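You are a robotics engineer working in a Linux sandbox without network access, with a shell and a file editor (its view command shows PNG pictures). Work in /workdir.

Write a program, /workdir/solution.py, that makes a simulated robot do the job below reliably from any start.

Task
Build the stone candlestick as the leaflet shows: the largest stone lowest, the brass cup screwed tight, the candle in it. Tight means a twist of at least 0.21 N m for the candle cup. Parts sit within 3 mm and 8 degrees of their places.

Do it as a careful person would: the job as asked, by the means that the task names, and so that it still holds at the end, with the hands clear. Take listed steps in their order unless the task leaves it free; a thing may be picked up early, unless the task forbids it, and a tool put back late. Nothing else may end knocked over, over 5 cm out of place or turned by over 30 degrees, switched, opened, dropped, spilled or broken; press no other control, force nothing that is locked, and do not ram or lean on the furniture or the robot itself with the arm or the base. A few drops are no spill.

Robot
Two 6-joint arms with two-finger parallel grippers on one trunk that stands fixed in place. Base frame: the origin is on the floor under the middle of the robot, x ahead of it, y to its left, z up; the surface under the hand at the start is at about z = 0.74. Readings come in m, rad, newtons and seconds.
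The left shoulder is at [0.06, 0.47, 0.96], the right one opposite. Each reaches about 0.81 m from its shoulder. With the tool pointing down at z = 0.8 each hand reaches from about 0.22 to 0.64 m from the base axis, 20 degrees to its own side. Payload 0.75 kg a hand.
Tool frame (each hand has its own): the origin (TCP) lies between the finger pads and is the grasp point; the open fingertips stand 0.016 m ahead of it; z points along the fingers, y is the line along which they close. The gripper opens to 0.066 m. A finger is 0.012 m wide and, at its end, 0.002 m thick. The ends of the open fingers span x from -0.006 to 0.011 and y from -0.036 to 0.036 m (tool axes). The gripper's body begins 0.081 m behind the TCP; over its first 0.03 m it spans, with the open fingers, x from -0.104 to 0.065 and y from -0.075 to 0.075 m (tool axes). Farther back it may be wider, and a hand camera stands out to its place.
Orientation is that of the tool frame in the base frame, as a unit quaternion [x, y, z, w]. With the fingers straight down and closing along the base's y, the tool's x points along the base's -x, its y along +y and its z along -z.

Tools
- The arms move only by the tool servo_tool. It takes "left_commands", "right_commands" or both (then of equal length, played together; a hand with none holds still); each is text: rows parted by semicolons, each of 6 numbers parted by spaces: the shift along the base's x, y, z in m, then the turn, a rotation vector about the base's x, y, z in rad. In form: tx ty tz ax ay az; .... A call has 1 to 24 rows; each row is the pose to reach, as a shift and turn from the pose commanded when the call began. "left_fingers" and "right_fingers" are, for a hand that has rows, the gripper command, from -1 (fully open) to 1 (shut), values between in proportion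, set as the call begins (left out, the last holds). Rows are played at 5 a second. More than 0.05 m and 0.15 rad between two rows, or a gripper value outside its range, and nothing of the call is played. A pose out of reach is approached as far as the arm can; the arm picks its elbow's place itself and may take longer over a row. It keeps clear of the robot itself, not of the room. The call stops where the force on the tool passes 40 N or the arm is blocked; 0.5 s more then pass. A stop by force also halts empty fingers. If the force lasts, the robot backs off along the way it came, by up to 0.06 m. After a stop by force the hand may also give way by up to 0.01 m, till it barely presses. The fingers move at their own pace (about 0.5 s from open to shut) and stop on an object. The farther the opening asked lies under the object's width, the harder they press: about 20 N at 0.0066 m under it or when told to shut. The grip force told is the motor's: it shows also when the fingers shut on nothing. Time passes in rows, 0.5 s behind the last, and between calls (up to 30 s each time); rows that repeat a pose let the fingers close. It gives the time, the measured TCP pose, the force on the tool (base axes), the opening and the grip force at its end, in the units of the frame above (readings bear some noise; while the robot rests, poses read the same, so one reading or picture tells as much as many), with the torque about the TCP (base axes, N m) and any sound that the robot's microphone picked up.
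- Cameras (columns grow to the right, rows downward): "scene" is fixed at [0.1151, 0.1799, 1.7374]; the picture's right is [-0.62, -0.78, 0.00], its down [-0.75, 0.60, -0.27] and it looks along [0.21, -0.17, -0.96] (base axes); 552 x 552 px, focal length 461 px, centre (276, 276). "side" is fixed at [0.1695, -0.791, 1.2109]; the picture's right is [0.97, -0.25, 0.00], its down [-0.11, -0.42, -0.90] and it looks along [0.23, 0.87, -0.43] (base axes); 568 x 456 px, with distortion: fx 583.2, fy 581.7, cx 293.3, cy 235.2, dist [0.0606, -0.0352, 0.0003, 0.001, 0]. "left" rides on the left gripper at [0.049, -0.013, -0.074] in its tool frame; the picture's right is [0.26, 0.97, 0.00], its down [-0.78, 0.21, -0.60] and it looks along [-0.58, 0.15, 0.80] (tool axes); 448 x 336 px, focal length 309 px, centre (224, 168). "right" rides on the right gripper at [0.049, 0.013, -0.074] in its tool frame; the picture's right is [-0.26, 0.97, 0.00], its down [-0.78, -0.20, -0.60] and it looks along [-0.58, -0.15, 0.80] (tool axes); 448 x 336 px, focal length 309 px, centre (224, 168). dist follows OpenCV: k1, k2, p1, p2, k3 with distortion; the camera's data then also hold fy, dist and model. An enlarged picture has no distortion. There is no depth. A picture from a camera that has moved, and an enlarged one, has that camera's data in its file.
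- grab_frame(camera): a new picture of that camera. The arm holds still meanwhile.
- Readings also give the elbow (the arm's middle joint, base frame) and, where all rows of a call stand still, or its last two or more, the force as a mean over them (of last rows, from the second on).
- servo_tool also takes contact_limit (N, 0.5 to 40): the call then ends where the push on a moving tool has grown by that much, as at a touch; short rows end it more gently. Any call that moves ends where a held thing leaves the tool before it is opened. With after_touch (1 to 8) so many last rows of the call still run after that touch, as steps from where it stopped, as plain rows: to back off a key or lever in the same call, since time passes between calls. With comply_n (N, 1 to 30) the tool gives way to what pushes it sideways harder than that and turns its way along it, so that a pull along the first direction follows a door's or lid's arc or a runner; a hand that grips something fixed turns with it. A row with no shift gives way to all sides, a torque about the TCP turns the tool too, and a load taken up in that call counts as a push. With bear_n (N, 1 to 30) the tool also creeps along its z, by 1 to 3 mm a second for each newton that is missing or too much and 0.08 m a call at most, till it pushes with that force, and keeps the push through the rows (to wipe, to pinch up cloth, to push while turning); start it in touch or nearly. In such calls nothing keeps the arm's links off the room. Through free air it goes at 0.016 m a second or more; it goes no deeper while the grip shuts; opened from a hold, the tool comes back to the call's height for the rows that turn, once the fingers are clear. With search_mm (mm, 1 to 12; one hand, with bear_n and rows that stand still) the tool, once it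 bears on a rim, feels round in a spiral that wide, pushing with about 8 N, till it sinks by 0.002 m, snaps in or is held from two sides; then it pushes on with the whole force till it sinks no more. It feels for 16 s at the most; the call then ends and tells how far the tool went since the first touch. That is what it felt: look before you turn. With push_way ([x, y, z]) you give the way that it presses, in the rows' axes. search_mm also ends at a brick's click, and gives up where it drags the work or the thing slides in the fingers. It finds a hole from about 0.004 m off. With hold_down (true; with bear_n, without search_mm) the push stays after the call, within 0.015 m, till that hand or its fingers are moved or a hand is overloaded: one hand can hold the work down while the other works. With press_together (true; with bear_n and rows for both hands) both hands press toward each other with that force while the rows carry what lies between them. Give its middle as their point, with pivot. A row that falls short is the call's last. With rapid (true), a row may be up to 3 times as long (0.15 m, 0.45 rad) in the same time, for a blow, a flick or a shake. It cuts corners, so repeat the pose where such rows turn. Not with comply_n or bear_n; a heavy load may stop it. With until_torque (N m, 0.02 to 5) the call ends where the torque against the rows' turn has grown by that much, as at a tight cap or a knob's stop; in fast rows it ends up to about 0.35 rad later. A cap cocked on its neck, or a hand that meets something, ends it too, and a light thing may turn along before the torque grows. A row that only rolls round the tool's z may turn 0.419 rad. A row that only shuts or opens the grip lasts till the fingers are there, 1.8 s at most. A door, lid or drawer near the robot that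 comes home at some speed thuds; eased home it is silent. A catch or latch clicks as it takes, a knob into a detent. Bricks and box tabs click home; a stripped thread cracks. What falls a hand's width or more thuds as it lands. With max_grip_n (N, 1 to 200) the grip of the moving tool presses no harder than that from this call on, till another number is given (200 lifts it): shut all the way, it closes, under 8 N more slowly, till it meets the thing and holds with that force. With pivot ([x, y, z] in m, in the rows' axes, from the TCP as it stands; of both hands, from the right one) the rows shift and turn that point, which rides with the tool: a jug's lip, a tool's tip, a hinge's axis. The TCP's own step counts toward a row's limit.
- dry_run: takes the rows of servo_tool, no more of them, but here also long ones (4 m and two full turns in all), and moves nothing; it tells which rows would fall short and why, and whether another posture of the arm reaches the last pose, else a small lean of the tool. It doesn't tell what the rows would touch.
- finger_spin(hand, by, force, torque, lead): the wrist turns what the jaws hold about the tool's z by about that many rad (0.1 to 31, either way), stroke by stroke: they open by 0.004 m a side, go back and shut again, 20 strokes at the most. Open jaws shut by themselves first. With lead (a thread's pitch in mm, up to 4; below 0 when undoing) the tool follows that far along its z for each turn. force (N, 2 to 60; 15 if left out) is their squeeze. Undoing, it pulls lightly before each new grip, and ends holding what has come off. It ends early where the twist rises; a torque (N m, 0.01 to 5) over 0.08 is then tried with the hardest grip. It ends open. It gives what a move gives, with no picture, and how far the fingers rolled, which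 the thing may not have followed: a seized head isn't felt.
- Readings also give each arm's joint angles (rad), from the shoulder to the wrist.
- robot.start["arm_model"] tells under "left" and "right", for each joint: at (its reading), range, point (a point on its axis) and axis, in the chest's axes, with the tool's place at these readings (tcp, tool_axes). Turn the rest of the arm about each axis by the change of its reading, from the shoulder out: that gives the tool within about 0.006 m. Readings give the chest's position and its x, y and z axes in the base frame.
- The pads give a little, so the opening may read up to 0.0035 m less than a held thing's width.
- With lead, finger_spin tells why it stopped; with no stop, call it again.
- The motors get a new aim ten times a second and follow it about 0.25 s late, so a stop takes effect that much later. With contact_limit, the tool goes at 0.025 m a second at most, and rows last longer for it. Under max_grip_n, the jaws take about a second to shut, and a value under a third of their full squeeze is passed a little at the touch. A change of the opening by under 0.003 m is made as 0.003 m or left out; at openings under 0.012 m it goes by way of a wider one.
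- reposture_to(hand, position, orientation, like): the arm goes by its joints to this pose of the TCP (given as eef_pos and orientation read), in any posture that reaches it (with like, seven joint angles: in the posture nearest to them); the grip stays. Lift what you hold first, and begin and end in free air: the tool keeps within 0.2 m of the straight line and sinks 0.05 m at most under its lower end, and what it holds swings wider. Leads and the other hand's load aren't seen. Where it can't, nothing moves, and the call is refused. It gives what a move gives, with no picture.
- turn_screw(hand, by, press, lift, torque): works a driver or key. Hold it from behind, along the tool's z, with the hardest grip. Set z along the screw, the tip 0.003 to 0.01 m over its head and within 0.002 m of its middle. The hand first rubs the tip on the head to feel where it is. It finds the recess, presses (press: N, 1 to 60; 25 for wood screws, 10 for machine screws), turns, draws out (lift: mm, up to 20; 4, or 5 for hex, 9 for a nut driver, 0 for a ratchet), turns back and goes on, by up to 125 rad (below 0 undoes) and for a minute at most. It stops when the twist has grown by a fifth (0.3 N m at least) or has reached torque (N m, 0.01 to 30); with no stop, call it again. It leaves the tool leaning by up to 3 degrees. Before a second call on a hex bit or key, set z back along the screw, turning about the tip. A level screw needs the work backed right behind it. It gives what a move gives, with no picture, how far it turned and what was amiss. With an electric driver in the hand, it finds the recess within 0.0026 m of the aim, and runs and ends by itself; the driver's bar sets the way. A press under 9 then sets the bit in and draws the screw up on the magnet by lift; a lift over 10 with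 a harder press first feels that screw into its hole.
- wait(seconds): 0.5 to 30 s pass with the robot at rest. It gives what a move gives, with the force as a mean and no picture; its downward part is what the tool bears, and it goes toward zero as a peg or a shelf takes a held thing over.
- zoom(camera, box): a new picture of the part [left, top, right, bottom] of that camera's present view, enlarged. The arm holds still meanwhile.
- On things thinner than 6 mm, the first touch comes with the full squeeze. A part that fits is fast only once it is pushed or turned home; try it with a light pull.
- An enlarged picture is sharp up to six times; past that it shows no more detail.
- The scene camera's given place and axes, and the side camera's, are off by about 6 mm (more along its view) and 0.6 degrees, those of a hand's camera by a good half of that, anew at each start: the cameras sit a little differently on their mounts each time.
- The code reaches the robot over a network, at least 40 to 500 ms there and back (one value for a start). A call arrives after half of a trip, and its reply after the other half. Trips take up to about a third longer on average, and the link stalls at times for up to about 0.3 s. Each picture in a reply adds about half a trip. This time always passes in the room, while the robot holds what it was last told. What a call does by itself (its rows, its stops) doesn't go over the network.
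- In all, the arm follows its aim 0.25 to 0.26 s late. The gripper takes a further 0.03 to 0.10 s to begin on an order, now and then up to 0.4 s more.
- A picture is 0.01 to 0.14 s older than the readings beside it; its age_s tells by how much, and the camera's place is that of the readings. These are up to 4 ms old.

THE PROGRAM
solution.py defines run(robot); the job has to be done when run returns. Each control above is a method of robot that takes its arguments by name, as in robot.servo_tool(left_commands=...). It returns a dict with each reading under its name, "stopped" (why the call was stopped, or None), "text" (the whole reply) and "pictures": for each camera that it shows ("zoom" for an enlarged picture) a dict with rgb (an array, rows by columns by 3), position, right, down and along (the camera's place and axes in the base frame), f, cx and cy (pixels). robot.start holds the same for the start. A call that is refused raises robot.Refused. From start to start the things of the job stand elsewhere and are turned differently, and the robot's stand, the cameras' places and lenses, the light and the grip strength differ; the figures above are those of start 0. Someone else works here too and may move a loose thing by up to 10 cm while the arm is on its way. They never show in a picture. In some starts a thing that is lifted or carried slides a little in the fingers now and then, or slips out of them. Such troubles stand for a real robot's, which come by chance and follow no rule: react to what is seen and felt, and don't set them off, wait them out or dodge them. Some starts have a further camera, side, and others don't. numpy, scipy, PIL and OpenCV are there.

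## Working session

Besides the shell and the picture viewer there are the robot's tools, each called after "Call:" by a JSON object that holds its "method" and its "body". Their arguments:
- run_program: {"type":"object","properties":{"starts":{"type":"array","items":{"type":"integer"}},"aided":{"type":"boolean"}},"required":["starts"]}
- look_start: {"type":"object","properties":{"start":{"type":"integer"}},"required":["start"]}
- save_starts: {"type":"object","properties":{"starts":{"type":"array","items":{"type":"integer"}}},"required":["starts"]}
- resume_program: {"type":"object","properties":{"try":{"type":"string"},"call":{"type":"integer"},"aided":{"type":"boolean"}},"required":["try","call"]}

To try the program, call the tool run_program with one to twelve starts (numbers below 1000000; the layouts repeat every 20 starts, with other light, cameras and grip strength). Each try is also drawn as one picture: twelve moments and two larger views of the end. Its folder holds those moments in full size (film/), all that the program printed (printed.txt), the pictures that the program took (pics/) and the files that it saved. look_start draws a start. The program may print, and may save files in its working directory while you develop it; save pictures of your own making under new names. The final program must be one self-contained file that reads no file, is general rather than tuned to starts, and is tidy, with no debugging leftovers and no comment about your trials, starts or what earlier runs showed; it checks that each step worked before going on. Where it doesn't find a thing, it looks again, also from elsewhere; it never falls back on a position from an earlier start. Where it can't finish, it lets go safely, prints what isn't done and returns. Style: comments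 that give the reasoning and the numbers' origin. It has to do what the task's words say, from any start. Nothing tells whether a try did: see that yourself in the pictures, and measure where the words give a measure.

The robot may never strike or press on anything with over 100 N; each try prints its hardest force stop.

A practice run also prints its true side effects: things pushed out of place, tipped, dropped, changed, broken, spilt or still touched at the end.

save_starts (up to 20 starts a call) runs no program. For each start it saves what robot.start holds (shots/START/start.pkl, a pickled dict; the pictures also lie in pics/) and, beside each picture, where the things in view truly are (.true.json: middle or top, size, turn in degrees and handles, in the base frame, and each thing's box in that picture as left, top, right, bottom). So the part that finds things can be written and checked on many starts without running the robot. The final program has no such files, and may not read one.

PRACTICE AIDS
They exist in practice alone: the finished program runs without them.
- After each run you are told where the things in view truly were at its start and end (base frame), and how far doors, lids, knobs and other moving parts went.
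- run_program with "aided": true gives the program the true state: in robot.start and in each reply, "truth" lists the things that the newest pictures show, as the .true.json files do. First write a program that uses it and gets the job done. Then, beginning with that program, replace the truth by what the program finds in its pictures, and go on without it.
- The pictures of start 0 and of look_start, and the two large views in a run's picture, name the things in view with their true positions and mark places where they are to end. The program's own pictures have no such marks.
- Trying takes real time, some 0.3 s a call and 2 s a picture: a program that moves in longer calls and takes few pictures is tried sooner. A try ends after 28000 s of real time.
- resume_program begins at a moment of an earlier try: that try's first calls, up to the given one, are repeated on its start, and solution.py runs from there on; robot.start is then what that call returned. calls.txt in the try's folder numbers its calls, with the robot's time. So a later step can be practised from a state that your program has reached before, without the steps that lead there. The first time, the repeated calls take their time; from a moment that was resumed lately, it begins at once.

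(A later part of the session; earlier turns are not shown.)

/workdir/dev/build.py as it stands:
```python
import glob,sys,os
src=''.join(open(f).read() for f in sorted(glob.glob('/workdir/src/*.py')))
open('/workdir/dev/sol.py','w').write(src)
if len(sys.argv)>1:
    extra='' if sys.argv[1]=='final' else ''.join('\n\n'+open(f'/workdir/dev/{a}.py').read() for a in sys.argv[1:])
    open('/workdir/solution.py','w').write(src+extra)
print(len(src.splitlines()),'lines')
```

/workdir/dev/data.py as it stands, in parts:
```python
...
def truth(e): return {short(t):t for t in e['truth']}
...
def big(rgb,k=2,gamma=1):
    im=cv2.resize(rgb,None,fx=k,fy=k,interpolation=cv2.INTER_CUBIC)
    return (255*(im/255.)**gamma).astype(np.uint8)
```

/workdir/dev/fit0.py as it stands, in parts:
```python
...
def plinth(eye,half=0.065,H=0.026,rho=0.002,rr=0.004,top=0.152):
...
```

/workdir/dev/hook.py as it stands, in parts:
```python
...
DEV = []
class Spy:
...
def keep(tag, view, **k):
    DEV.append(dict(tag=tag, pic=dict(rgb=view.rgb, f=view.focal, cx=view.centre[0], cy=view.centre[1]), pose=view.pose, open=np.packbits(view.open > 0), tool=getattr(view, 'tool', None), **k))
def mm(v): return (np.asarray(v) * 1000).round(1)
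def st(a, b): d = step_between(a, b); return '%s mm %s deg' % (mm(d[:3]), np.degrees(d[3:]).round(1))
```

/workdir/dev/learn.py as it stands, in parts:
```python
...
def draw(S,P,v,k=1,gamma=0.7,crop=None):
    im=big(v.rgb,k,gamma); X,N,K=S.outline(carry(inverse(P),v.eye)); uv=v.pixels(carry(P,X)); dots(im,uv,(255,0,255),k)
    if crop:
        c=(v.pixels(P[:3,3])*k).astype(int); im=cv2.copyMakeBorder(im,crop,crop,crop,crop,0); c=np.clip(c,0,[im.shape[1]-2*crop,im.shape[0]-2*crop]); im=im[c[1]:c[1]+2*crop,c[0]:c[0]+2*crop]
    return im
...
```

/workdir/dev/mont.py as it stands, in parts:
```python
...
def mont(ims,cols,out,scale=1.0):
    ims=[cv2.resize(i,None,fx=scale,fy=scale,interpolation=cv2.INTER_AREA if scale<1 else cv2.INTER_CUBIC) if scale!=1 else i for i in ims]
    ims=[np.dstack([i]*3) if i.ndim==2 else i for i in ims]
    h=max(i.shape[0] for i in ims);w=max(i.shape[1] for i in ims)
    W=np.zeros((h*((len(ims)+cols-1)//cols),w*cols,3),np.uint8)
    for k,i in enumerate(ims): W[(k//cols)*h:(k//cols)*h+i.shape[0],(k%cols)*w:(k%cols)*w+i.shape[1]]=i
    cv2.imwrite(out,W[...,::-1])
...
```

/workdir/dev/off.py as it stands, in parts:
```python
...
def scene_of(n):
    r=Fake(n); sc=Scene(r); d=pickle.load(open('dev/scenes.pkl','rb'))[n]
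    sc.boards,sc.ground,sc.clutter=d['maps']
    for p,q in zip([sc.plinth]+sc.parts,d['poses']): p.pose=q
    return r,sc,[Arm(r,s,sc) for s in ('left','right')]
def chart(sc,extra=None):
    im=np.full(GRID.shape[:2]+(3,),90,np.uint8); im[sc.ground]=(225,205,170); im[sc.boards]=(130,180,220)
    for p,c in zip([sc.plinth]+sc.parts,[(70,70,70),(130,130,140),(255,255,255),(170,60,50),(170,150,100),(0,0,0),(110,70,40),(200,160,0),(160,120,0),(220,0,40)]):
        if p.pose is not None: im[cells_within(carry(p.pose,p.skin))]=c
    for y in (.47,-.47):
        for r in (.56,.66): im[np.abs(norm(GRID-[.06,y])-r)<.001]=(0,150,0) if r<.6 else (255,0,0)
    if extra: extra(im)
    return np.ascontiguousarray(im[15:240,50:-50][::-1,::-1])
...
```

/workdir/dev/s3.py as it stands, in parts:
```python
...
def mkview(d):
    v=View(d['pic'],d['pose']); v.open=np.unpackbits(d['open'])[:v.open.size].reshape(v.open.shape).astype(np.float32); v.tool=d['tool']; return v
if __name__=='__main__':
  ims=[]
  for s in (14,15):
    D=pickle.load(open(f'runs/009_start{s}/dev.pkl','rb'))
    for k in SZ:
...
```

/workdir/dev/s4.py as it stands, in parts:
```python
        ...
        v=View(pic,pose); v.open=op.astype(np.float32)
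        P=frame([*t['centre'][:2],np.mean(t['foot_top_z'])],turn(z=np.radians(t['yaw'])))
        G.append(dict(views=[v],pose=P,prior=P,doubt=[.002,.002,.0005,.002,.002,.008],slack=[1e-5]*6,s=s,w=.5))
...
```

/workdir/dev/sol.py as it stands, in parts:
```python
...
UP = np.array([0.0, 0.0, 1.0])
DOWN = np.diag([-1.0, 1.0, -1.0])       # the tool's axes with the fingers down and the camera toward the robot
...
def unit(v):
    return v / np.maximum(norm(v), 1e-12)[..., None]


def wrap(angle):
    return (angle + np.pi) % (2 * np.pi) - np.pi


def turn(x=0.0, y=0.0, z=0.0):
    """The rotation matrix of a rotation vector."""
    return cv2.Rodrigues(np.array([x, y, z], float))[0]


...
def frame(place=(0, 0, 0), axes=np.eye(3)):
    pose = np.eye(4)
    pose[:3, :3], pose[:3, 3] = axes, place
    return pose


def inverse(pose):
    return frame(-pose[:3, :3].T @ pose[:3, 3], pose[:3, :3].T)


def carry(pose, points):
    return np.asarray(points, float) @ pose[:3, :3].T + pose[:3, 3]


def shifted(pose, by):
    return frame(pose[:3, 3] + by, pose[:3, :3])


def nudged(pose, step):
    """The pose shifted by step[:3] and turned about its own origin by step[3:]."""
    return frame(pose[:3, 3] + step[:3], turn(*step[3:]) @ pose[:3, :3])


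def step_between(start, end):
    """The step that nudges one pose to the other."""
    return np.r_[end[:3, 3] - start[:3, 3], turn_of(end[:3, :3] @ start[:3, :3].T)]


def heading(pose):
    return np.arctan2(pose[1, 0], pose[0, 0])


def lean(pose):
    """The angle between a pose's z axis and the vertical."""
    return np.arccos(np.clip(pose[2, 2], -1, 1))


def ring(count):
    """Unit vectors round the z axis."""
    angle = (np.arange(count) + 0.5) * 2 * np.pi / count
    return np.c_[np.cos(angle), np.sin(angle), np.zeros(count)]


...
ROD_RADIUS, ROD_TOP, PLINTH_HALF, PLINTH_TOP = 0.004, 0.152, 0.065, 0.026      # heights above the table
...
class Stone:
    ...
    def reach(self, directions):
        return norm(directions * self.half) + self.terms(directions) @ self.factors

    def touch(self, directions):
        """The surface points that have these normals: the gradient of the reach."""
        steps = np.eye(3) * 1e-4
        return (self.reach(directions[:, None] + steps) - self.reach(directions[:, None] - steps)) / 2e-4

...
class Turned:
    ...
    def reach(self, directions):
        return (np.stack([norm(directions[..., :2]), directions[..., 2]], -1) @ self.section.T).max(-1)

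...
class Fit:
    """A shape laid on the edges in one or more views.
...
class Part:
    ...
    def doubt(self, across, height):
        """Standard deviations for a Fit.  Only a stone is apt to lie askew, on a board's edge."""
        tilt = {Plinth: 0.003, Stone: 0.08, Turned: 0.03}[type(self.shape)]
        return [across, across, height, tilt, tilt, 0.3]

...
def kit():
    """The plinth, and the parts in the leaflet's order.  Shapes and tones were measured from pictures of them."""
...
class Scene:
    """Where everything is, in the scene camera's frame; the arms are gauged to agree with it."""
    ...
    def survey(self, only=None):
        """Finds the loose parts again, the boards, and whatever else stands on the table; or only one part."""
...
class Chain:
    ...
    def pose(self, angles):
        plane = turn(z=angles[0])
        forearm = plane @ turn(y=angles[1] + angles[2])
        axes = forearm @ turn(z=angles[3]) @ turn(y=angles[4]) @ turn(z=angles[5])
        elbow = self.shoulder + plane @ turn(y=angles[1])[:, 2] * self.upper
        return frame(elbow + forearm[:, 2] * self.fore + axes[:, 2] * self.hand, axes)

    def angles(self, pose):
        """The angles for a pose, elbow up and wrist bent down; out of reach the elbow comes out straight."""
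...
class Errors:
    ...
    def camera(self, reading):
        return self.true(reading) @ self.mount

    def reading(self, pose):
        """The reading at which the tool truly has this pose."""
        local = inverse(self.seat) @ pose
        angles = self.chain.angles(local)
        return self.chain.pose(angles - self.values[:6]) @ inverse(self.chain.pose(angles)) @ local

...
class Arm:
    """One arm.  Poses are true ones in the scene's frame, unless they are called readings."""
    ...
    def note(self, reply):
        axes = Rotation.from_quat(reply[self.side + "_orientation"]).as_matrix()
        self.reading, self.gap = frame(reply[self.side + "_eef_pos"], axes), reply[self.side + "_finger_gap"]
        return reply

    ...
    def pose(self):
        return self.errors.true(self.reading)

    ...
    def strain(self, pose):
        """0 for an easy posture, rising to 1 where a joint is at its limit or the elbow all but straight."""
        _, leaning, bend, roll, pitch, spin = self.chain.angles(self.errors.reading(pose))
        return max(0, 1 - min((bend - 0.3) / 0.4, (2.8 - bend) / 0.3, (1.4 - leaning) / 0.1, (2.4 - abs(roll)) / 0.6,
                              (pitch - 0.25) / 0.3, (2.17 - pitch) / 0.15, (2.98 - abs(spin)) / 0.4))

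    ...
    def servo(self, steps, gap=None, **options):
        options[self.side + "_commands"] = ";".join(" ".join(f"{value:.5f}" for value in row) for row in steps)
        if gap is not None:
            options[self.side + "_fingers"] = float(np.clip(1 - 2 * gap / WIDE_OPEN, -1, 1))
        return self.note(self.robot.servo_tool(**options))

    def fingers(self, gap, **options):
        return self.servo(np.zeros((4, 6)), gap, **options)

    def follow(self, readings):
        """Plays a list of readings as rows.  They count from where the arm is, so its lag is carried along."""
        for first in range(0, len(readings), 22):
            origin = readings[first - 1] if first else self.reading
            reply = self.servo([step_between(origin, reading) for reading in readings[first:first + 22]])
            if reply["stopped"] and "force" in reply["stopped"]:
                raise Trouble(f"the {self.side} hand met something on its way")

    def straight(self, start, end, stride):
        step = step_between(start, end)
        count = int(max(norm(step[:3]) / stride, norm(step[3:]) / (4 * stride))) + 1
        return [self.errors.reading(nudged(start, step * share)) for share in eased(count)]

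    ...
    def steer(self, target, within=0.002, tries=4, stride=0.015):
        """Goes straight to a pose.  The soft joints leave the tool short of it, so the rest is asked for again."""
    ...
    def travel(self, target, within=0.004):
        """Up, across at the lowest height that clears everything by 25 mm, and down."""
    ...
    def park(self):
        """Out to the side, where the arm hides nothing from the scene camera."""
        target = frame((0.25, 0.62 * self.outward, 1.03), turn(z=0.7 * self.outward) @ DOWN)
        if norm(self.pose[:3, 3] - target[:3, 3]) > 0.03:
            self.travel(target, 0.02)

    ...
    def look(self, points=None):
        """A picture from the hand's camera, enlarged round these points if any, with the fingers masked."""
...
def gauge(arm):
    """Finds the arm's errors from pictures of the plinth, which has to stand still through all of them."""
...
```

View /tmp/a.png

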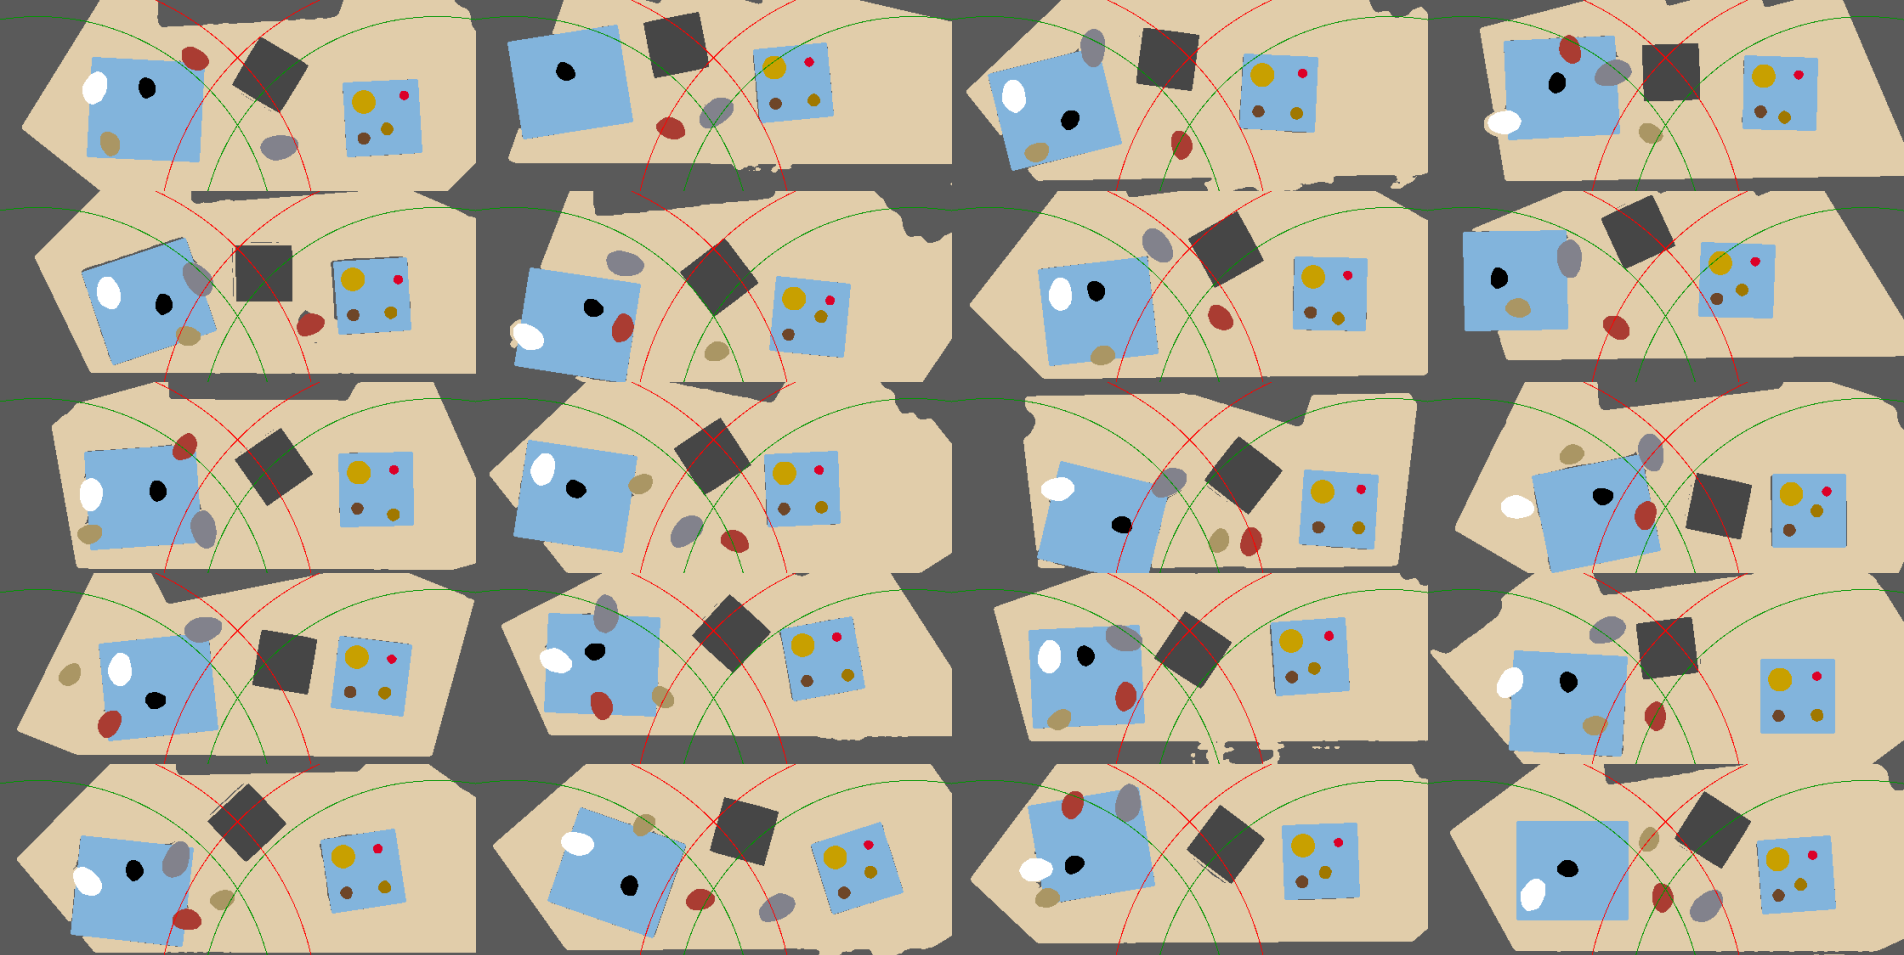

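```bash
cd /workdir
cat > src/f_hand.py <<'E'


# ------------------------------------------------------------------------------------------------- taking hold
PAD = np.array([0.0015, 0.0, 0.009])        # the middle of the pads' front part, in the tool's frame


def waist(part):
    """Where the fingers meet a part, in its own frame; the headings along which they may close; its width there."""
    if isinstance(part.shape, Stone):
        # Only across its least width do the two points of touch lie opposite one another.
        sides = ring(180)[:90]
        widths = part.shape.reach(sides) + part.shape.reach(-sides)
        side = sides[widths.argmin()]
        middle = part.shape.touch(np.array([side, -side])).mean(0)
        return middle * [1, 1, 0], np.arctan2(side[1], side[0]) + np.array([0, np.pi]), widths.min()
    height = {"collar": 0.003, "drip dish": 0.002, "cup": 0.006, "candle": 0.0}[part.name]
    return UP * height, np.arange(16) * np.pi / 8, 2 * part.half[0]


def grip_of(part, closing, pitch, roll=0.0):
    """The part's pose in the tool's frame.  A pitch above 0 lowers the camera's side of the hand."""
    axes = turn(z=closing - np.pi / 2) @ turn(y=-pitch) @ turn(x=roll) @ DOWN
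    return inverse(frame(waist(part)[0] - axes @ (PAD * [part.name != "cup", 1, 1]), axes))
E
cat > dev/x2.py <<'E'
def aim_at(arm, point, eye_dist, yaw, pitch):
    axes = turn(z=yaw) @ turn(y=-pitch) @ DOWN
    return frame(point - axes @ carry(arm.errors.mount, UP * eye_dist), axes)
def bearing(arm, p): return np.arctan2(*(p - arm.chain.shoulder)[1::-1])
def hull(part, pose): return carry(pose, part.skin)
def tpose(robot, name):
    t = robot.truth[name]; return 'truth %s tilt %s yaw %s z %s' % (mm(t['centre']), t.get('tilt'), t.get('yaw'), t.get('foot_top_z'))
def start_up(robot):
    scene = Scene(robot); arms = [Arm(robot, s, scene) for s in ('left', 'right')]
    for a in arms: a.park()
    scene.survey()
    for a in arms:
        for k in range(3):
            try: print(a.side, gauge(a), np.degrees(a.errors.values[:6]), mm(a.errors.values[12:15])); break
            except Trouble as e: print(e); scene.survey()
    print('gauged at call', robot.n)
    return scene, arms
def pick(robot, arm, part, pitch):
    scene = arm.scene; width = waist(part)[2]
    grip = min((grip_of(part, c, pitch) for c in waist(part)[1]), key=lambda g: arm.strain(part.pose @ inverse(g)) + 0.1 * abs(wrap(heading(part.pose @ inverse(g) @ frame(axes=DOWN)) - bearing(arm, part.pose[:3, 3]))))
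    print(part.name, 'strain', arm.strain(part.pose @ inverse(grip)), 'width', mm(width)); views = []
    arm.fingers(min(width + 0.02, 0.066))
    for up in (0.10, 0.035):
        arm.travel(shifted(part.pose @ inverse(grip), UP * up), 0.003); v = arm.look(); views.append(v); old = part.pose
        f = Fit(part.shape, part.pose, views, part.doubt(0.005, 0.003), 0.008); part.pose = f.pose; print(' fit', round(f.match, 2), st(old, f.pose)); keep('pick', v, part=part.name, fit=f.pose)
    print(arm.steer(part.pose @ inverse(grip), 0.001, stride=0.008), st(arm.pose, part.pose @ inverse(grip)))
    v = arm.look(); f = Fit(part.shape, part.pose, [v], part.doubt(0.001, 0.001), 0.002); print(' at grasp', round(f.match, 2), st(part.pose, f.pose)); keep('at', v, part=part.name, fit=f.pose); print(tpose(robot, part.name))
    r = arm.fingers(0.0); print(' gap', mm(arm.gap), r[arm.side + '_gripper_force'])
    v = arm.look(); f = Fit(part.shape, part.pose, [v], [.003, .003, .0007, .05, .05, .1], 0.004); print(' closed', round(f.match, 2), st(part.pose, f.pose)); keep('closed', v, part=part.name, fit=f.pose); print(tpose(robot, part.name))
    arm.held, arm.grip = part, inverse(v.tool) @ f.pose
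    arm.steer(shifted(arm.pose, UP * 0.04), 0.003, stride=0.008); regrip(robot, arm)
def regrip(robot, arm):
    part = arm.held; v = arm.look(); g = v.tool @ arm.grip; f = Fit(part.shape, g, [v], [.001] * 3 + [.05] * 3, 0.003); print(' in hand', round(f.match, 2), st(g, f.pose), mm(arm.gap)); keep('held', v, part=part.name, fit=f.pose)
    arm.grip = inverse(v.tool) @ f.pose; return v
def watch(robot, eye, arm, own=None):
    scene, part = arm.scene, arm.held; g = arm.pose @ arm.grip
    v = eye.look(np.vstack([hull(part, g), scene.plinth.pose[:3, 3] + UP * (ROD_TOP - 0.03)])); f = Fit(part.shape, g, [v] + ([own] if own else []), [.002] * 3 + [.03] * 3, 0.003)
    print(' watched', round(f.match, 2), st(g, f.pose)); keep('watch', v, part=part.name, fit=f.pose, plinth=scene.plinth.pose)
def run(robot):
    robot = Spy(robot)
    try:
        scene, (left, right) = start_up(robot); plinth = scene.plinth; tip = plinth.pose[:3, 3] + UP * ROD_TOP
        arm, eye = right, left; part = scene.parts[0]
        w = aim_at(eye, tip - UP * 0.04, 0.33, bearing(eye, tip), 0.5); print('watch strain', eye.strain(w), w[:3, 3]); eye.travel(w, 0.01)
        pick(robot, arm, part, 0.45)
        v = eye.look(); f = Fit(plinth.shape, plinth.pose, [v], plinth.doubt(0.003, 0.003), 0.004); print('plinth from watcher', f.match, st(plinth.pose, f.pose)); keep('plinth', v, fit=f.pose)
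        yaw = bearing(arm, tip) - heading(inverse(arm.grip) @ frame(axes=DOWN))
        def goal(h, off=np.zeros(3)): return frame(tip + off + UP * (part.half[2] + h), turn(z=yaw)) @ inverse(arm.grip)
        def err(): p = arm.pose @ arm.grip; return carry(p, -UP * part.half[2]) - tip
        def rep(t): print(t, mm(err()), 'lean', np.degrees(lean(arm.pose @ arm.grip)).round(1), 'F', robot.last.get(arm.side + '_contact_force'), 'gap', mm(arm.gap))
        arm.travel(goal(0.03), 0.003); rep('hover'); own = regrip(robot, arm); watch(robot, eye, arm); watch(robot, eye, arm, own); print(tpose(robot, part.name), tpose(robot, 'plinth'))
        out = unit((tip - arm.chain.shoulder) * [1, 1, 0]); side = np.cross(UP, out)
        for off in (0 * out, 0.002 * side, 0.002 * out, -0.0035 * side):
            print('== offset', mm(off))
            for h in (0.02, 0.012, 0.006, 0.002, -0.004, -0.012):
                arm.follow(arm.straight(arm.pose, goal(h, off), 0.004)); rep('h %d' % (h * 1000))
            own = regrip(robot, arm); watch(robot, eye, arm, own); print(tpose(robot, part.name), tpose(robot, 'plinth'))
            arm.steer(goal(0.03), 0.003, stride=0.006); rep('up')
    except Exception: traceback.print_exc()
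    pickle.dump(DEV, open('dev.pkl', 'wb'))
E
python3 dev/build.py hook x2
```

```text
978 lines
```

Call:
{"method": "run_program", "body": {"starts": [0], "aided": true}}

```text
start 0: the program ran to its end; ended at 189 s after 134 calls; force stops 0; side effects: cairn grey is still touched; picture: runs/010_start0/film.png
truly, at the start (base frame, m): slate plinth middle [0.498, -0.064, 0.816], turned -120.0 degrees; drilled stone middle [0.33, -0.087, 0.752], turned -84.0 degrees; drilled stone middle [0.465, 0.346, 0.759], turned -20.0 degrees; drilled stone middle [0.533, 0.113, 0.756], turned 60.0 degrees; drilled stone middle [0.334, 0.308, 0.757], turned 22.0 degrees; drilled stone middle [0.465, 0.223, 0.757], turned 12.0 degrees; wooden collar middle [0.352, -0.284, 0.761], turned 94.0 degrees; drip dish middle [0.437, -0.284, 0.76], turned 94.0 degrees; candle middle [0.447, -0.368, 0.798], turned 94.0 degrees; candle cup middle [0.374, -0.338, 0.765], turned 157.0 degrees; fittings board middle [0.4, -0.326, 0.752], turned -86.0 degrees; stone board middle [0.415, 0.226, 0.744], turned -92.0 degrees; leaflet middle [0.721, -0.006, 0.873], turned -86.0 degrees
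truly, at the end (base frame, m): slate plinth middle [0.498, -0.064, 0.816], turned -120.0 degrees; drilled stone middle [0.507, -0.061, 0.932], turned -146.0 degrees; drilled stone middle [0.465, 0.346, 0.759], turned -20.0 degrees; drilled stone middle [0.533, 0.113, 0.756], turned 60.0 degrees; drilled stone middle [0.334, 0.308, 0.757], turned 22.0 degrees; drilled stone middle [0.465, 0.223, 0.757], turned 12.0 degrees; wooden collar middle [0.352, -0.284, 0.761], turned 94.0 degrees; drip dish middle [0.437, -0.284, 0.76], turned 94.0 degrees; candle middle [0.447, -0.368, 0.798], turned 94.0 degrees; candle cup middle [0.374, -0.338, 0.765], turned 157.0 degrees; leaflet middle [0.721, -0.006, 0.873], turned -86.0 degrees; stone board middle [0.415, 0.226, 0.744], turned -92.0 degrees; fittings board middle [0.4, -0.326, 0.752], turned -86.0 degrees
 0.2 F [3.3, 2.9, 2.5] gap 54.5
h 2 [-0.1  0.7  3.7] lean 0.2 F [2.1, 2.5, 3.5] gap 54.5
h -4 [-0.   0.7  0.7] lean 0.2 F [-6.3, -5.2, 5.1] gap 54.5
h -12 [ -0.3  -0.4 -14.3] lean 0.2 F [2.3, 3.8, 4.6] gap 54.5
 in hand 0.75 [-0.9 -0.3  1.6] mm [-6.   8.4 -1.7] deg 54.5
 watched 0.44 [ 2.2  1.2 -1.3] mm [ 0.5 -0.7  2.9] deg
truth [497. -64. 889.] tilt 8 yaw -137.0 z [0.871, 0.907] truth [498. -64. 816.] tilt 0 yaw -120.0 z [0.74, 0.892]
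up [ 1.5 -0.2 28.3] lean 0.2 F [10.0, 10.3, -6.7] gap 54.5
== offset [-1.4  1.5  0. ]
h 20 [-1.   1.4 24.4] lean 0.4 F [13.4, 12.2, -2.2] gap 54.5
h 12 [-2.1  2.2 20.9] lean 0.9 F [5.4, 4.4, -1.6] gap 54.5
h 6 [-2.1  1.1 16.7] lean 1.3 F [4.8, 2.5, 2.0] gap 54.5
h 2 [-2.8  0.3  1.1] lean 0.2 F [-15.1, -13.1, -1.5] gap 54.5
h -4 [-2.   0.6  0.6] lean 0.2 F [-16.0, -14.5, 3.0] gap 54.7
h -12 [ 2.9  4.1 -3.6] lean 1.1 F [-5.1, -5.3, 9.1] gap 54.7
 in hand 0.34 [-2.3 -1.1  2.4] mm [-9.   3.7  1.6] deg 54.7
 watched 0.26 [-1.6 -1.3  1.2] mm [-3.2  2.3 -5.8] deg
truth [501. -59. 901.] tilt 24 yaw -137.0 z [0.872, 0.931] truth [498. -64. 816.] tilt 0 yaw -120.0 z [0.74, 0.892]
up [ 0.6 -0.3 31.2] lean 0.1 F [0.0, -0.8, -8.7] gap 54.5
== offset [ 1.5  1.4 -0. ]
h 20 [ 3.8  3.7 36.3] lean 1.9 F [-1.4, -0.4, -1.9] gap 54.5
h 12 [ 3.2  2.3 28.7] lean 1.7 F [1.5, 2.1, 4.4] gap 54.5
h 6 [2.3 1.4 4.7] lean 0.1 F [0.3, -0.2, 2.6] gap 54.5
h 2 [0.6 2.1 3. ] lean 0.1 F [2.5, 2.5, 3.6] gap 54.5
h -4 [ 1.8  0.7 -3.1] lean 0.1 F [1.6, 0.9, 3.2] gap 54.5
h -12 [ 2.5  2.1 -4.6] lean 1.0 F [1.6, 1.1, 9.3] gap 54.7
 in hand 0.21 [-1.8  1.4  1.5] mm [4.1 2.2 4.1] deg 54.7
 watched 0.2 [-4.2 -0.3  0.5] mm [-4.5 -0.1  0.2] deg
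truth [503. -59. 901.] tilt 31 yaw -136.0 z [0.867, 0.935] truth [498. -64. 816.] tilt 0 yaw -120.0 z [0.74, 0.892]
up [ 1.9 -0.3 33.1] lean 0.5 F [12.3, 10.6, -5.0] gap 54.5
== offset [ 2.4 -2.6 -0. ]
h 20 [ 0.1 -1.2 28.4] lean 0.6 F [6.6, 7.8, -2.7] gap 54.5
h 12 [ 3.  -1.6 29.1] lean 1.7 F [2.8, 3.8, 2.7] gap 54.5
h 6 [ 2.2 -2.8  6.4] lean 0.2 F [1.7, 1.7, 3.9] gap 54.5
h 2 [ 3.2 -4.2  2.1] lean 0.2 F [-4.1, -6.4, 2.4] gap 54.5
h -4 [ 2.8 -1.5  0.9] lean 0.6 F [1.2, 2.5, 4.4] gap 54.5
h -12 [ 4.7  0.5 -0.8] lean 1.6 F [4.2, 3.7, 9.9] gap 54.5
 in hand 0.23 [-4.3 -0.4  0.8] mm [-5.  -3.1  7.3] deg 54.5
 watched 0.2 [-2.4 -1.6 -0.3] mm [ 0.7  2.3 -4.5] deg
truth [507. -62. 903.] tilt 35 yaw -143.0 z [0.868, 0.939] truth [498. -64. 816.] tilt 0 yaw -120.0 z [0.74, 0.892]
up [-0.9  1.9 29.1] lean 0.5 F [2.9, 4.4, -7.5] gap 54.5
```

```bash
cd /workdir && head -32 runs/010_start0/printed.txt; cat > dev/v6.py <<'E'
from learn import *
from s3 import mkview
import sol
K={p.name:p for p in kit()[1]}; PL=kit()[0]
def show(path,sel=None,cols=4,k=1):
    D=pickle.load(open(path,'rb')); print([(i,d['tag']) for i,d in enumerate(D)]); ims=[]
    for i in (sel or range(len(D))):
        d=D[i]; v=mkview(d); im=draw((K[d['part']] if 'part' in d else PL).shape,d['fit'],v,k,0.8) if d.get('fit') is not None else big(v.rgb,k,0.8)
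        cv2.putText(im,f"{i} {d['tag']}",(4,16),0,.5,(255,255,0),1); ims.append(im)
    mont(ims,cols,'/tmp/a.png')
if __name__=='__main__': show(sys.argv[1]+'/dev.pkl',eval(sys.argv[2]) if len(sys.argv)>2 else None)
E
python3 dev/v6.py runs/010_start0 "[1,2,3,4,5,6,7,9,10,11,12,16]"
```

```text
left [0.72 1.66 2.3  4.88 3.33 2.29] [-0.89 -0.14 -0.72  2.61 -0.23  1.61] [-19.4 -11.8  -7.4]
right [2.38 2.2  3.79 2.08 2.67 1.72] [-0.23  0.24 -0.3  -1.41 -0.84 -0.5 ] [-24.4  -6.9  -3.1]
gauged at call 59
watch strain 0 [0.32 0.08 0.96]
grey stone strain 0 width 56.5
 fit 0.56 [ 1.7 -1.4 -1.7] mm [ 1.9 -1.1 -2. ] deg
 fit 0.87 [ 0.7  2.  -1.8] mm [-1.2  1.5  0.2] deg
True [-0.6 -0.1  0.7] mm [ 0.1  0.2 -0. ] deg
 at grasp 0.81 [ 0.1 -0.4  0.8] mm [-0.7  0.1 -0.4] deg
truth [330. -87. 752.] tilt 0 yaw -84.0 z [0.74, 0.764]
 gap 54.5 19.6
 closed 0.85 [ 0.2 -1.   1.2] mm [-1.   0.5 -1.2] deg
truth [330. -88. 752.] tilt 0 yaw -84.0 z [0.74, 0.764]
 in hand 0.83 [ 0.  0. -0.] mm [ 0. -0. -0.] deg 54.5
plinth from watcher 0.8791856258475703 [ 0.1  0.1 -0.1] mm [-0.1 -0.1  0. ] deg
hover [ 1.6 -0.5 30.3] lean 0.4 F [-1.0, 0.7, 2.9] gap 54.5
 in hand 0.9 [ 0.   0.1 -0.2] mm [-0.2 -0.4  0.5] deg 54.5
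 watched 0.38 [-0.6  2.4  0. ] mm [-5.2 -5.3  0.3] deg
 watched 0.48 [ 0.6  0.6 -0.3] mm [-0.8 -0.7  1.3] deg
truth [498. -64. 932.] tilt 1 yaw -138.0 z [0.92, 0.945] truth [498. -64. 816.] tilt 0 yaw -120.0 z [0.74, 0.892]
== offset [ 0.  0. -0.]
h 20 [-0.2 -1.5 20.7] lean 0.2 F [3.1, 2.2, 4.1] gap 54.5
h 12 [-1.3 -0.6  9.6] lean 0.6 F [-3.1, -3.5, 1.7] gap 54.5
h 6 [0.1 0.7 5.8] lean 0.2 F [3.3, 2.9, 2.5] gap 54.5
h 2 [-0.1  0.7  3.7] lean 0.2 F [2.1, 2.5, 3.5] gap 54.5
h -4 [-0.   0.7  0.7] lean 0.2 F [-6.3, -5.2, 5.1] gap 54.5
h -12 [ -0.3  -0.4 -14.3] lean 0.2 F [2.3, 3.8, 4.6] gap 54.5
 in hand 0.75 [-0.9 -0.3  1.6] mm [-6.   8.4 -1.7] deg 54.5
 watched 0.44 [ 2.2  1.2 -1.3] mm [ 0.5 -0.7  2.9] deg
truth [497. -64. 889.] tilt 8 yaw -137.0 z [0.871, 0.907] truth [498. -64. 816.] tilt 0 yaw -120.0 z [0.74, 0.892]
up [ 1.5 -0.2 28.3] lean 0.2 F [10.0, 10.3, -6.7] gap 54.5
== offset [-1.4  1.5  0. ]
[(0, 'pick'), (1, 'pick'), (2, 'at'), (3, 'closed'), (4, 'held'), (5, 'plinth'), (6, 'held'), (7, 'watch'), (8, 'watch'), (9, 'held'), (10, 'watch'), (11, 'held'), (12, 'watch'), (13, 'held'), (14, 'watch'), (15, 'held'), (16, 'watch')]
```

View /tmp/a.png

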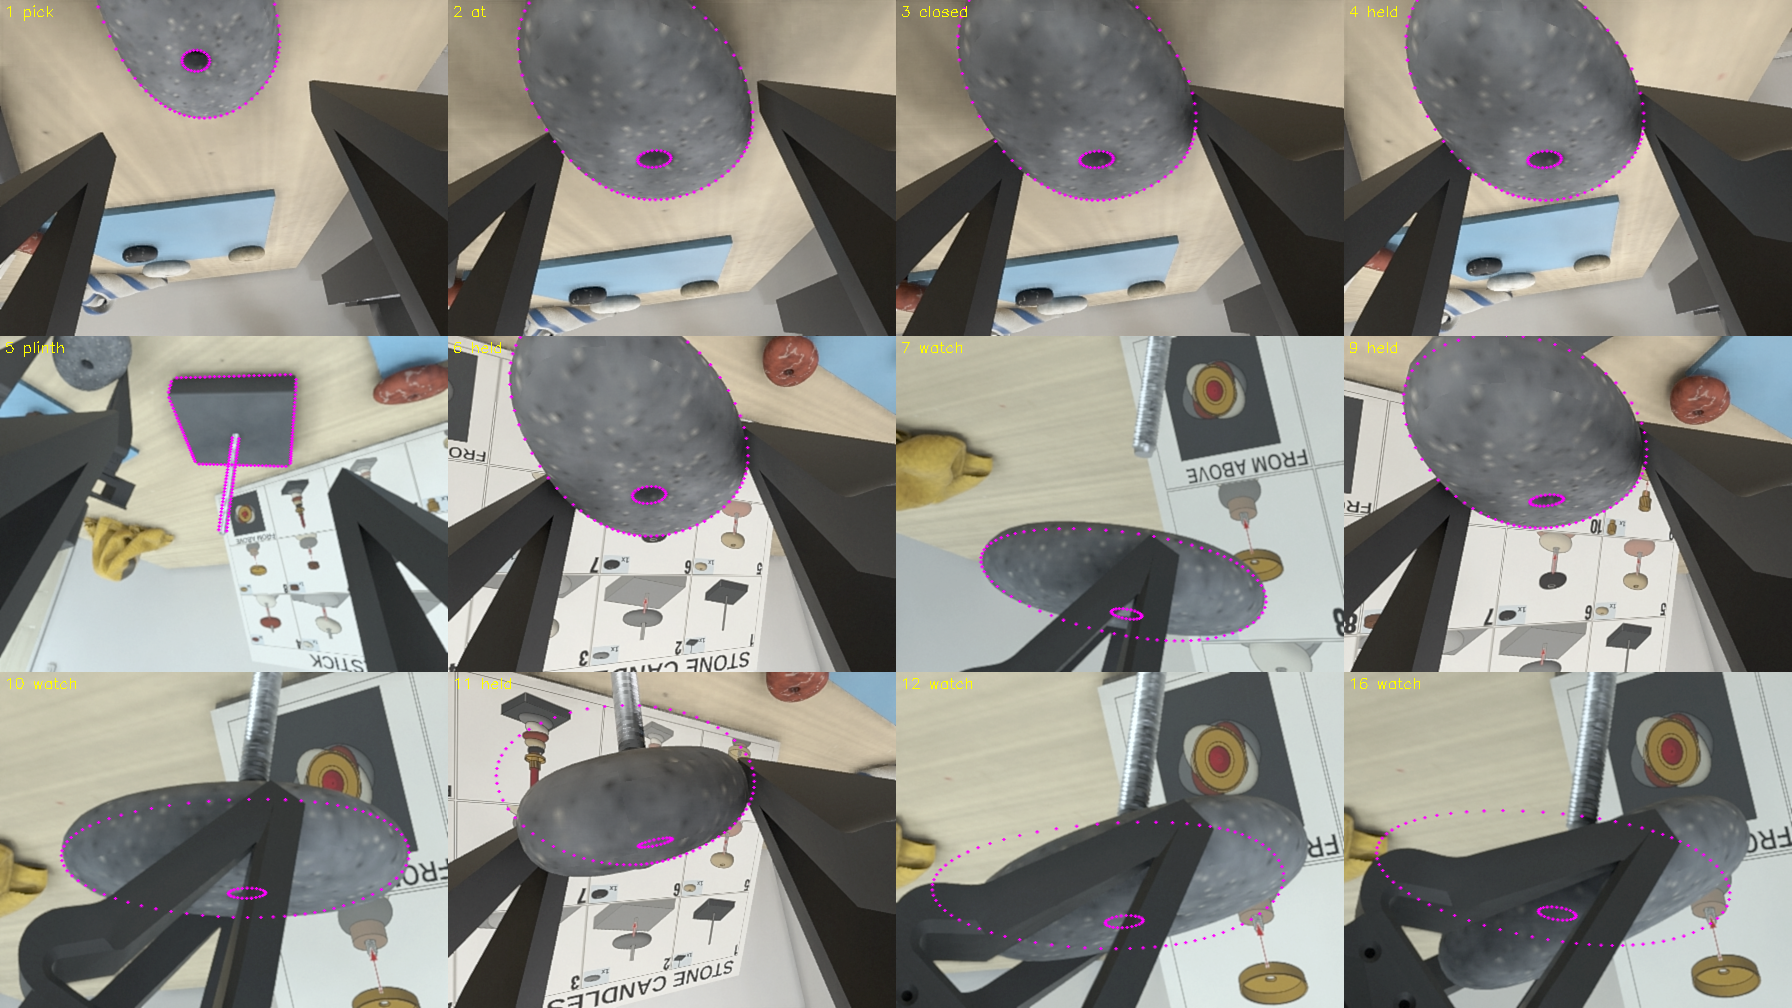

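```bash
cd /workdir && cat > dev/x3.py <<'E'
def run(robot):
    robot = Spy(robot); scene = Scene(robot); scene.plinth.pose = None
    for side, p, yaw, pitch in (('right', (0.42, -0.06, 0.97), 0.85, 0.4), ('left', (0.40, 0.1, 0.97), -0.8, 0.1)):
        arm = Arm(robot, side, scene); other = Arm(robot, 'left' if side == 'right' else 'right', scene)
        if side == 'left': arm.note(robot.last); other.note(robot.last)
        other.park(); arm.travel(frame(p, turn(z=yaw) @ turn(y=-pitch) @ DOWN), 0.003)
        q0 = arm.chain.angles(arm.reading); qc = q0.copy(); print(side, np.degrees(q0))
        def go(dq, n=1, hold=0):
            nonlocal qc
            o = arm.chain.pose(qc); arm.servo([step_between(o, arm.chain.pose(qc + dq * min((i + 1) / n, 1))) for i in range(n + hold)]); qc = qc + dq
            lag = np.degrees(arm.chain.angles(arm.reading) - qc); print(np.degrees(dq).round(1), 'lag', lag, round(robot.last['time_s'], 1))
        u = np.radians(np.ones(6))
        go(4 * u, 4); go(0 * u); go(0 * u, 10); go(1 * u); go(0.3 * u); go(0.3 * u)
        for k in range(7): go(-0.4 * u)
        go(-5 * u, 4); go(0 * u); go(0 * u, 10); go(-1 * u); go(-0.3 * u); go(-0.3 * u)
        for k in range(7): go(0.4 * u)
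        go(4 * u, 16); go(-8 * u, 4); go(8 * u, 4); go(0 * u, 24); go(0 * u, 24); go(0 * u, 24)
E
python3 dev/build.py hook x3
```

```text
978 lines
```

Call:
{"method": "run_program", "body": {"starts": [0], "aided": true}}

```text
start 0: the program ran to its end; ended at 125 s after 75 calls; force stops 0; side effects: none; picture: runs/011_start0/film.png
truly, at the start (base frame, m): slate plinth middle [0.498, -0.064, 0.816], turned -120.0 degrees; drilled stone middle [0.33, -0.087, 0.752], turned -84.0 degrees; drilled stone middle [0.465, 0.346, 0.759], turned -20.0 degrees; drilled stone middle [0.533, 0.113, 0.756], turned 60.0 degrees; drilled stone middle [0.334, 0.308, 0.757], turned 22.0 degrees; drilled stone middle [0.465, 0.223, 0.757], turned 12.0 degrees; wooden collar middle [0.352, -0.284, 0.761], turned 94.0 degrees; drip dish middle [0.437, -0.284, 0.76], turned 94.0 degrees; candle middle [0.447, -0.368, 0.798], turned 94.0 degrees; candle cup middle [0.374, -0.338, 0.765], turned 157.0 degrees; fittings board middle [0.4, -0.326, 0.752], turned -86.0 degrees; stone board middle [0.415, 0.226, 0.744], turned -92.0 degrees; leaflet middle [0.721, -0.006, 0.873], turned -86.0 degrees
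truly, at the end (base frame, m): slate plinth middle [0.498, -0.064, 0.816], turned -120.0 degrees; drilled stone middle [0.33, -0.087, 0.752], turned -84.0 degrees; drilled stone middle [0.465, 0.346, 0.759], turned -20.0 degrees; drilled stone middle [0.533, 0.113, 0.756], turned 60.0 degrees; drilled stone middle [0.334, 0.308, 0.757], turned 22.0 degrees; drilled stone middle [0.465, 0.223, 0.757], turned 12.0 degrees; wooden collar middle [0.352, -0.284, 0.761], turned 94.0 degrees; drip dish middle [0.437, -0.284, 0.76], turned 94.0 degrees; candle middle [0.447, -0.368, 0.798], turned 94.0 degrees; candle cup middle [0.374, -0.338, 0.765], turned 157.0 degrees; stone board middle [0.415, 0.226, 0.744], turned -92.0 degrees; leaflet middle [0.721, -0.006, 0.873], turned -86.0 degrees; fittings board middle [0.4, -0.326, 0.752], turned -86.0 degrees
0.] lag [ 0.38  0.11 -0.26 -0.08 -0.92 -0.12] 54.8
[0. 0. 0. 0. 0. 0.] lag [ 0.41  0.11 -0.09 -0.02 -1.   -0.12] 60.2
left [-47.54  37.01  59.9    0.27  77.02  -1.85]
[4. 4. 4. 4. 4. 4.] lag [ 0.23 -0.13 -1.22 -0.56  0.08  0.17] 77.6
[0. 0. 0. 0. 0. 0.] lag [ 0.31 -0.13 -1.09 -0.59  0.05  0.25] 78.4
[0. 0. 0. 0. 0. 0.] lag [ 0.24 -0.07 -1.   -0.42  0.1   0.15] 81.0
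[1. 1. 1. 1. 1. 1.] lag [ 0.27 -0.05 -1.44 -0.65  0.46  0.62] 81.8
[0.3 0.3 0.3 0.3 0.3 0.3] lag [ 0.23 -0.2  -1.05 -0.53  0.3   0.35] 82.6
[0.3 0.3 0.3 0.3 0.3 0.3] lag [ 0.07 -0.34 -0.71 -0.41 -0.18 -0.04] 83.4
[-0.4 -0.4 -0.4 -0.4 -0.4 -0.4] lag [ 0.5   0.18 -0.41 -0.38  0.55  0.38] 84.2
[-0.4 -0.4 -0.4 -0.4 -0.4 -0.4] lag [ 0.44  0.52 -0.04 -0.29  0.37  0.57] 85.1
[-0.4 -0.4 -0.4 -0.4 -0.4 -0.4] lag [ 0.39  0.98 -0.2  -0.15  0.5   0.69] 85.9
[-0.4 -0.4 -0.4 -0.4 -0.4 -0.4] lag [ 0.27  1.37 -0.34  0.06  0.46  0.72] 86.7
[-0.4 -0.4 -0.4 -0.4 -0.4 -0.4] lag [ 0.43  1.79 -0.67 -0.31  0.84  0.62] 87.5
[-0.4 -0.4 -0.4 -0.4 -0.4 -0.4] lag [ 0.2   2.19 -0.76  0.07  0.68  0.39] 88.3
[-0.4 -0.4 -0.4 -0.4 -0.4 -0.4] lag [ 0.15  2.51 -0.81 -0.11  0.8   0.57] 89.1
[-5. -5. -5. -5. -5. -5.] lag [ 0.18  2.68 -0.76 -0.08  1.15  0.38] 90.5
[0. 0. 0. 0. 0. 0.] lag [ 0.16  2.63 -0.77 -0.3   0.85  0.44] 91.3
[0. 0. 0. 0. 0. 0.] lag [ 0.14  2.51 -0.79 -0.28  0.73  0.32] 94.0
[-1. -1. -1. -1. -1. -1.] lag [ 0.28  2.4  -0.19 -0.09  0.51  0.67] 94.8
[-0.3 -0.3 -0.3 -0.3 -0.3 -0.3] lag [ 0.24  2.56 -0.47 -0.04  0.51  0.08] 95.5
[-0.3 -0.3 -0.3 -0.3 -0.3 -0.3] lag [ 0.21  2.79 -0.82 -0.06  0.78  0.13] 96.4
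[0.4 0.4 0.4 0.4 0.4 0.4] lag [-0.13  2.33 -1.26 -0.1   0.27 -0.22] 97.2
[0.4 0.4 0.4 0.4 0.4 0.4] lag [ 0.03  1.85 -1.03 -0.45 -0.27 -0.1 ] 98.0
[0.4 0.4 0.4 0.4 0.4 0.4] lag [ 0.06  1.49 -0.9  -0.43 -0.27  0.19] 98.8
[0.4 0.4 0.4 0.4 0.4 0.4] lag [-0.05  1.03 -1.11 -0.39 -0.02  0.11] 99.6
[0.4 0.4 0.4 0.4 0.4 0.4] lag [ 0.08  0.74 -1.46 -0.58  0.12  0.16] 100.5
[0.4 0.4 0.4 0.4 0.4 0.4] lag [-0.08  0.45 -1.61 -0.28  0.24 -0.16] 101.3
[0.4 0.4 0.4 0.4 0.4 0.4] lag [ 0.05  0.37 -1.49 -0.44  0.45 -0.25] 102.1
[4. 4. 4. 4. 4. 4.] lag [-0.08 -0.03 -0.8  -0.38 -0.24  0.09] 105.9
[-8. -8. -8. -8. -8. -8.] lag [ 0.59  2.56  0.03 -0.15  0.38  0.82] 107.3
[8. 8. 8. 8. 8. 8.] lag [ 0.16  0.6  -2.3  -0.53  0.68  0.4 ] 109.0
[0. 0. 0. 0. 0. 0.] lag [ 0.14  0.83 -2.34 -0.27  1.09  0.39] 114.4
[0. 0. 0. 0. 0. 0.] lag [ 0.13  0.93 -2.36 -0.2   1.16  0.36] 119.8
[0. 0. 0. 0. 0. 0.] lag [ 0.15  1.06 -2.41 -0.24  1.18  0.39] 125.2
```

```bash
cd /workdir && head -36 runs/011_start0/printed.txt | sed 's/^\[ *\([-0-9.]*\)[^]]*\]/\1/'
```

```text
right [48.7  34.56 66.69  0.07 55.83 -0.27]
4. lag [ 0.09  0.14 -1.21 -0.41 -0.75 -0.07] 12.6
0. lag [ 0.12  0.18 -1.19 -0.3  -0.6  -0.09] 13.4
0. lag [ 0.12  0.17 -0.95 -0.23 -0.73 -0.13] 16.0
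1. lag [ 0.1   0.12 -1.4  -0.25 -0.36  0.05] 16.8
0.3 lag [ 0.04  0.09 -1.11 -0.35 -0.47 -0.07] 17.6
0.3 lag [ 0.06 -0.02 -1.01 -0.23 -0.68 -0.25] 18.4
-0.4 lag [ 0.26  0.44 -0.61  0.19 -0.32  0.08] 19.3
-0.4 lag [ 0.28  0.88 -0.31  0.05 -0.33  0.28] 20.1
-0.4 lag [ 0.31  1.34 -0.13  0.07 -0.27 -0.16] 20.9
-0.4 lag [ 0.39  1.67  0.26  0.09 -0.48  0.06] 21.7
-0.4 lag [ 0.34  2.1   0.29 -0.04 -0.21  0.26] 22.5
-0.4 lag [ 0.23  2.38  0.15  0.07 -0.35 -0.18] 23.3
-0.4 lag [ 0.28  2.09  0.52  0.14 -0.69 -0.14] 24.1
-5. lag [ 0.2   2.7   0.04  0.27 -0.62 -0.14] 25.6
0. lag [ 0.1   2.74 -0.1   0.49 -0.54 -0.44] 26.5
0. lag [ 0.16  2.66 -0.25  0.21 -0.52 -0.22] 29.1
-1. lag [ 0.09  2.87 -0.21  0.51 -0.23 -0.27] 29.9
-0.3 lag [ 0.15  2.82 -0.23  0.54 -0.29 -0.15] 30.7
-0.3 lag [ 0.41  2.69 -0.13 -0.03 -0.3   0.08] 31.6
0.4 lag [-0.03  2.34 -0.66  0.22 -0.7  -0.35] 32.4
0.4 lag [-0.22  1.8  -0.57  0.26 -1.04 -0.54] 33.2
0.4 lag [ 0.03  1.4  -0.46 -0.21 -1.12 -0.27] 34.0
0.4 lag [-0.04  1.03 -0.67 -0.13 -0.84 -0.44] 34.8
0.4 lag [ 0.03  0.59 -0.89 -0.18 -0.54 -0.37] 35.7
0.4 lag [-0.03  0.17 -0.62 -0.23 -0.91 -0.36] 36.5
0.4 lag [ 0.04  0.11 -0.78 -0.2  -1.   -0.35] 37.3
4. lag [ 0.03 -0.16 -0.19 -0.05 -0.82 -0.37] 41.1
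-8. lag [ 0.62  2.73 -0.24  0.65 -0.09 -0.06] 42.6
8. lag [ 0.27 -0.13 -0.66 -0.18 -1.   -0.22] 44.0
0. lag [ 0.33  0.02 -0.39 -0.   -0.87 -0.24] 49.4
0. lag [ 0.38  0.11 -0.26 -0.08 -0.92 -0.12] 54.8
0. lag [ 0.41  0.11 -0.09 -0.02 -1.   -0.12] 60.2
left [-47.54  37.01  59.9    0.27  77.02  -1.85]
4. lag [ 0.23 -0.13 -1.22 -0.56  0.08  0.17] 77.6
0. lag [ 0.31 -0.13 -1.09 -0.59  0.05  0.25] 78.4
```

```bash
cd /workdir && cat > dev/x3.py <<'E'
def run(robot):
    robot = Spy(robot); scene = Scene(robot); scene.plinth.pose = None; out = []
    for side, p, yaw, pitch in (('right', (0.42, -0.06, 0.97), 0.85, 0.4), ('right', (0.40, -0.06, 0.95), 0.85, 0.0)):
        arm = Arm(robot, side, scene); other = Arm(robot, 'left', scene)
        if robot.n: arm.note(robot.last); other.note(robot.last)
        other.park(); arm.travel(frame(p, turn(z=yaw) @ turn(y=-pitch) @ DOWN), 0.003)
        C = arm.reading.copy(); B = turn(z=yaw); L = []
        def go(d, n=1, hold=0):
            nonlocal C
            d = np.r_[B @ d, 0, 0, 0] / 1000; arm.servo([d * min((i + 1) / n, 1) for i in range(n + hold)]); C = nudged(C, d); e = step_between(C, arm.reading)
            L.append('%s/%d+%d lag %s %s' % (mm(B.T @ d[:3]), n, hold, mm(B.T @ e[:3]), np.degrees(B.T @ e[3:]).round(1)))
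        for k in range(3): go([0, 0, 40], 4); go([0, 0, -40], 8)
        for k in range(6): go([0, 0, -1])
        for k in range(3): go([0, 0, -2], 4)
        for k in range(2): go([0, 0, 0], 1, 4)
        for d in ([1, 0, 0], [1, 0, 0], [-1, 0, 0], [-1, 0, 0], [0, 1, 0], [0, 1, 0], [0, -1, 0], [0, -1, 0], [.3, .3, 0], [.3, .3, 0], [.3, .3, 0]): go(d)
        for k in range(2): go([0, 0, 40], 4); go([0, 0, -40], 20)
        go([0, 0, -5], 20); go([0, 0, -5], 1); go([0, 0, -5], 1)
        out.append(L)
    open('lag.txt', 'w').write('\n'.join('%-66s | %s' % (a, b.split('lag')[1]) for a, b in zip(*out)))
E
python3 dev/build.py hook x3
```

```text
978 lines
```

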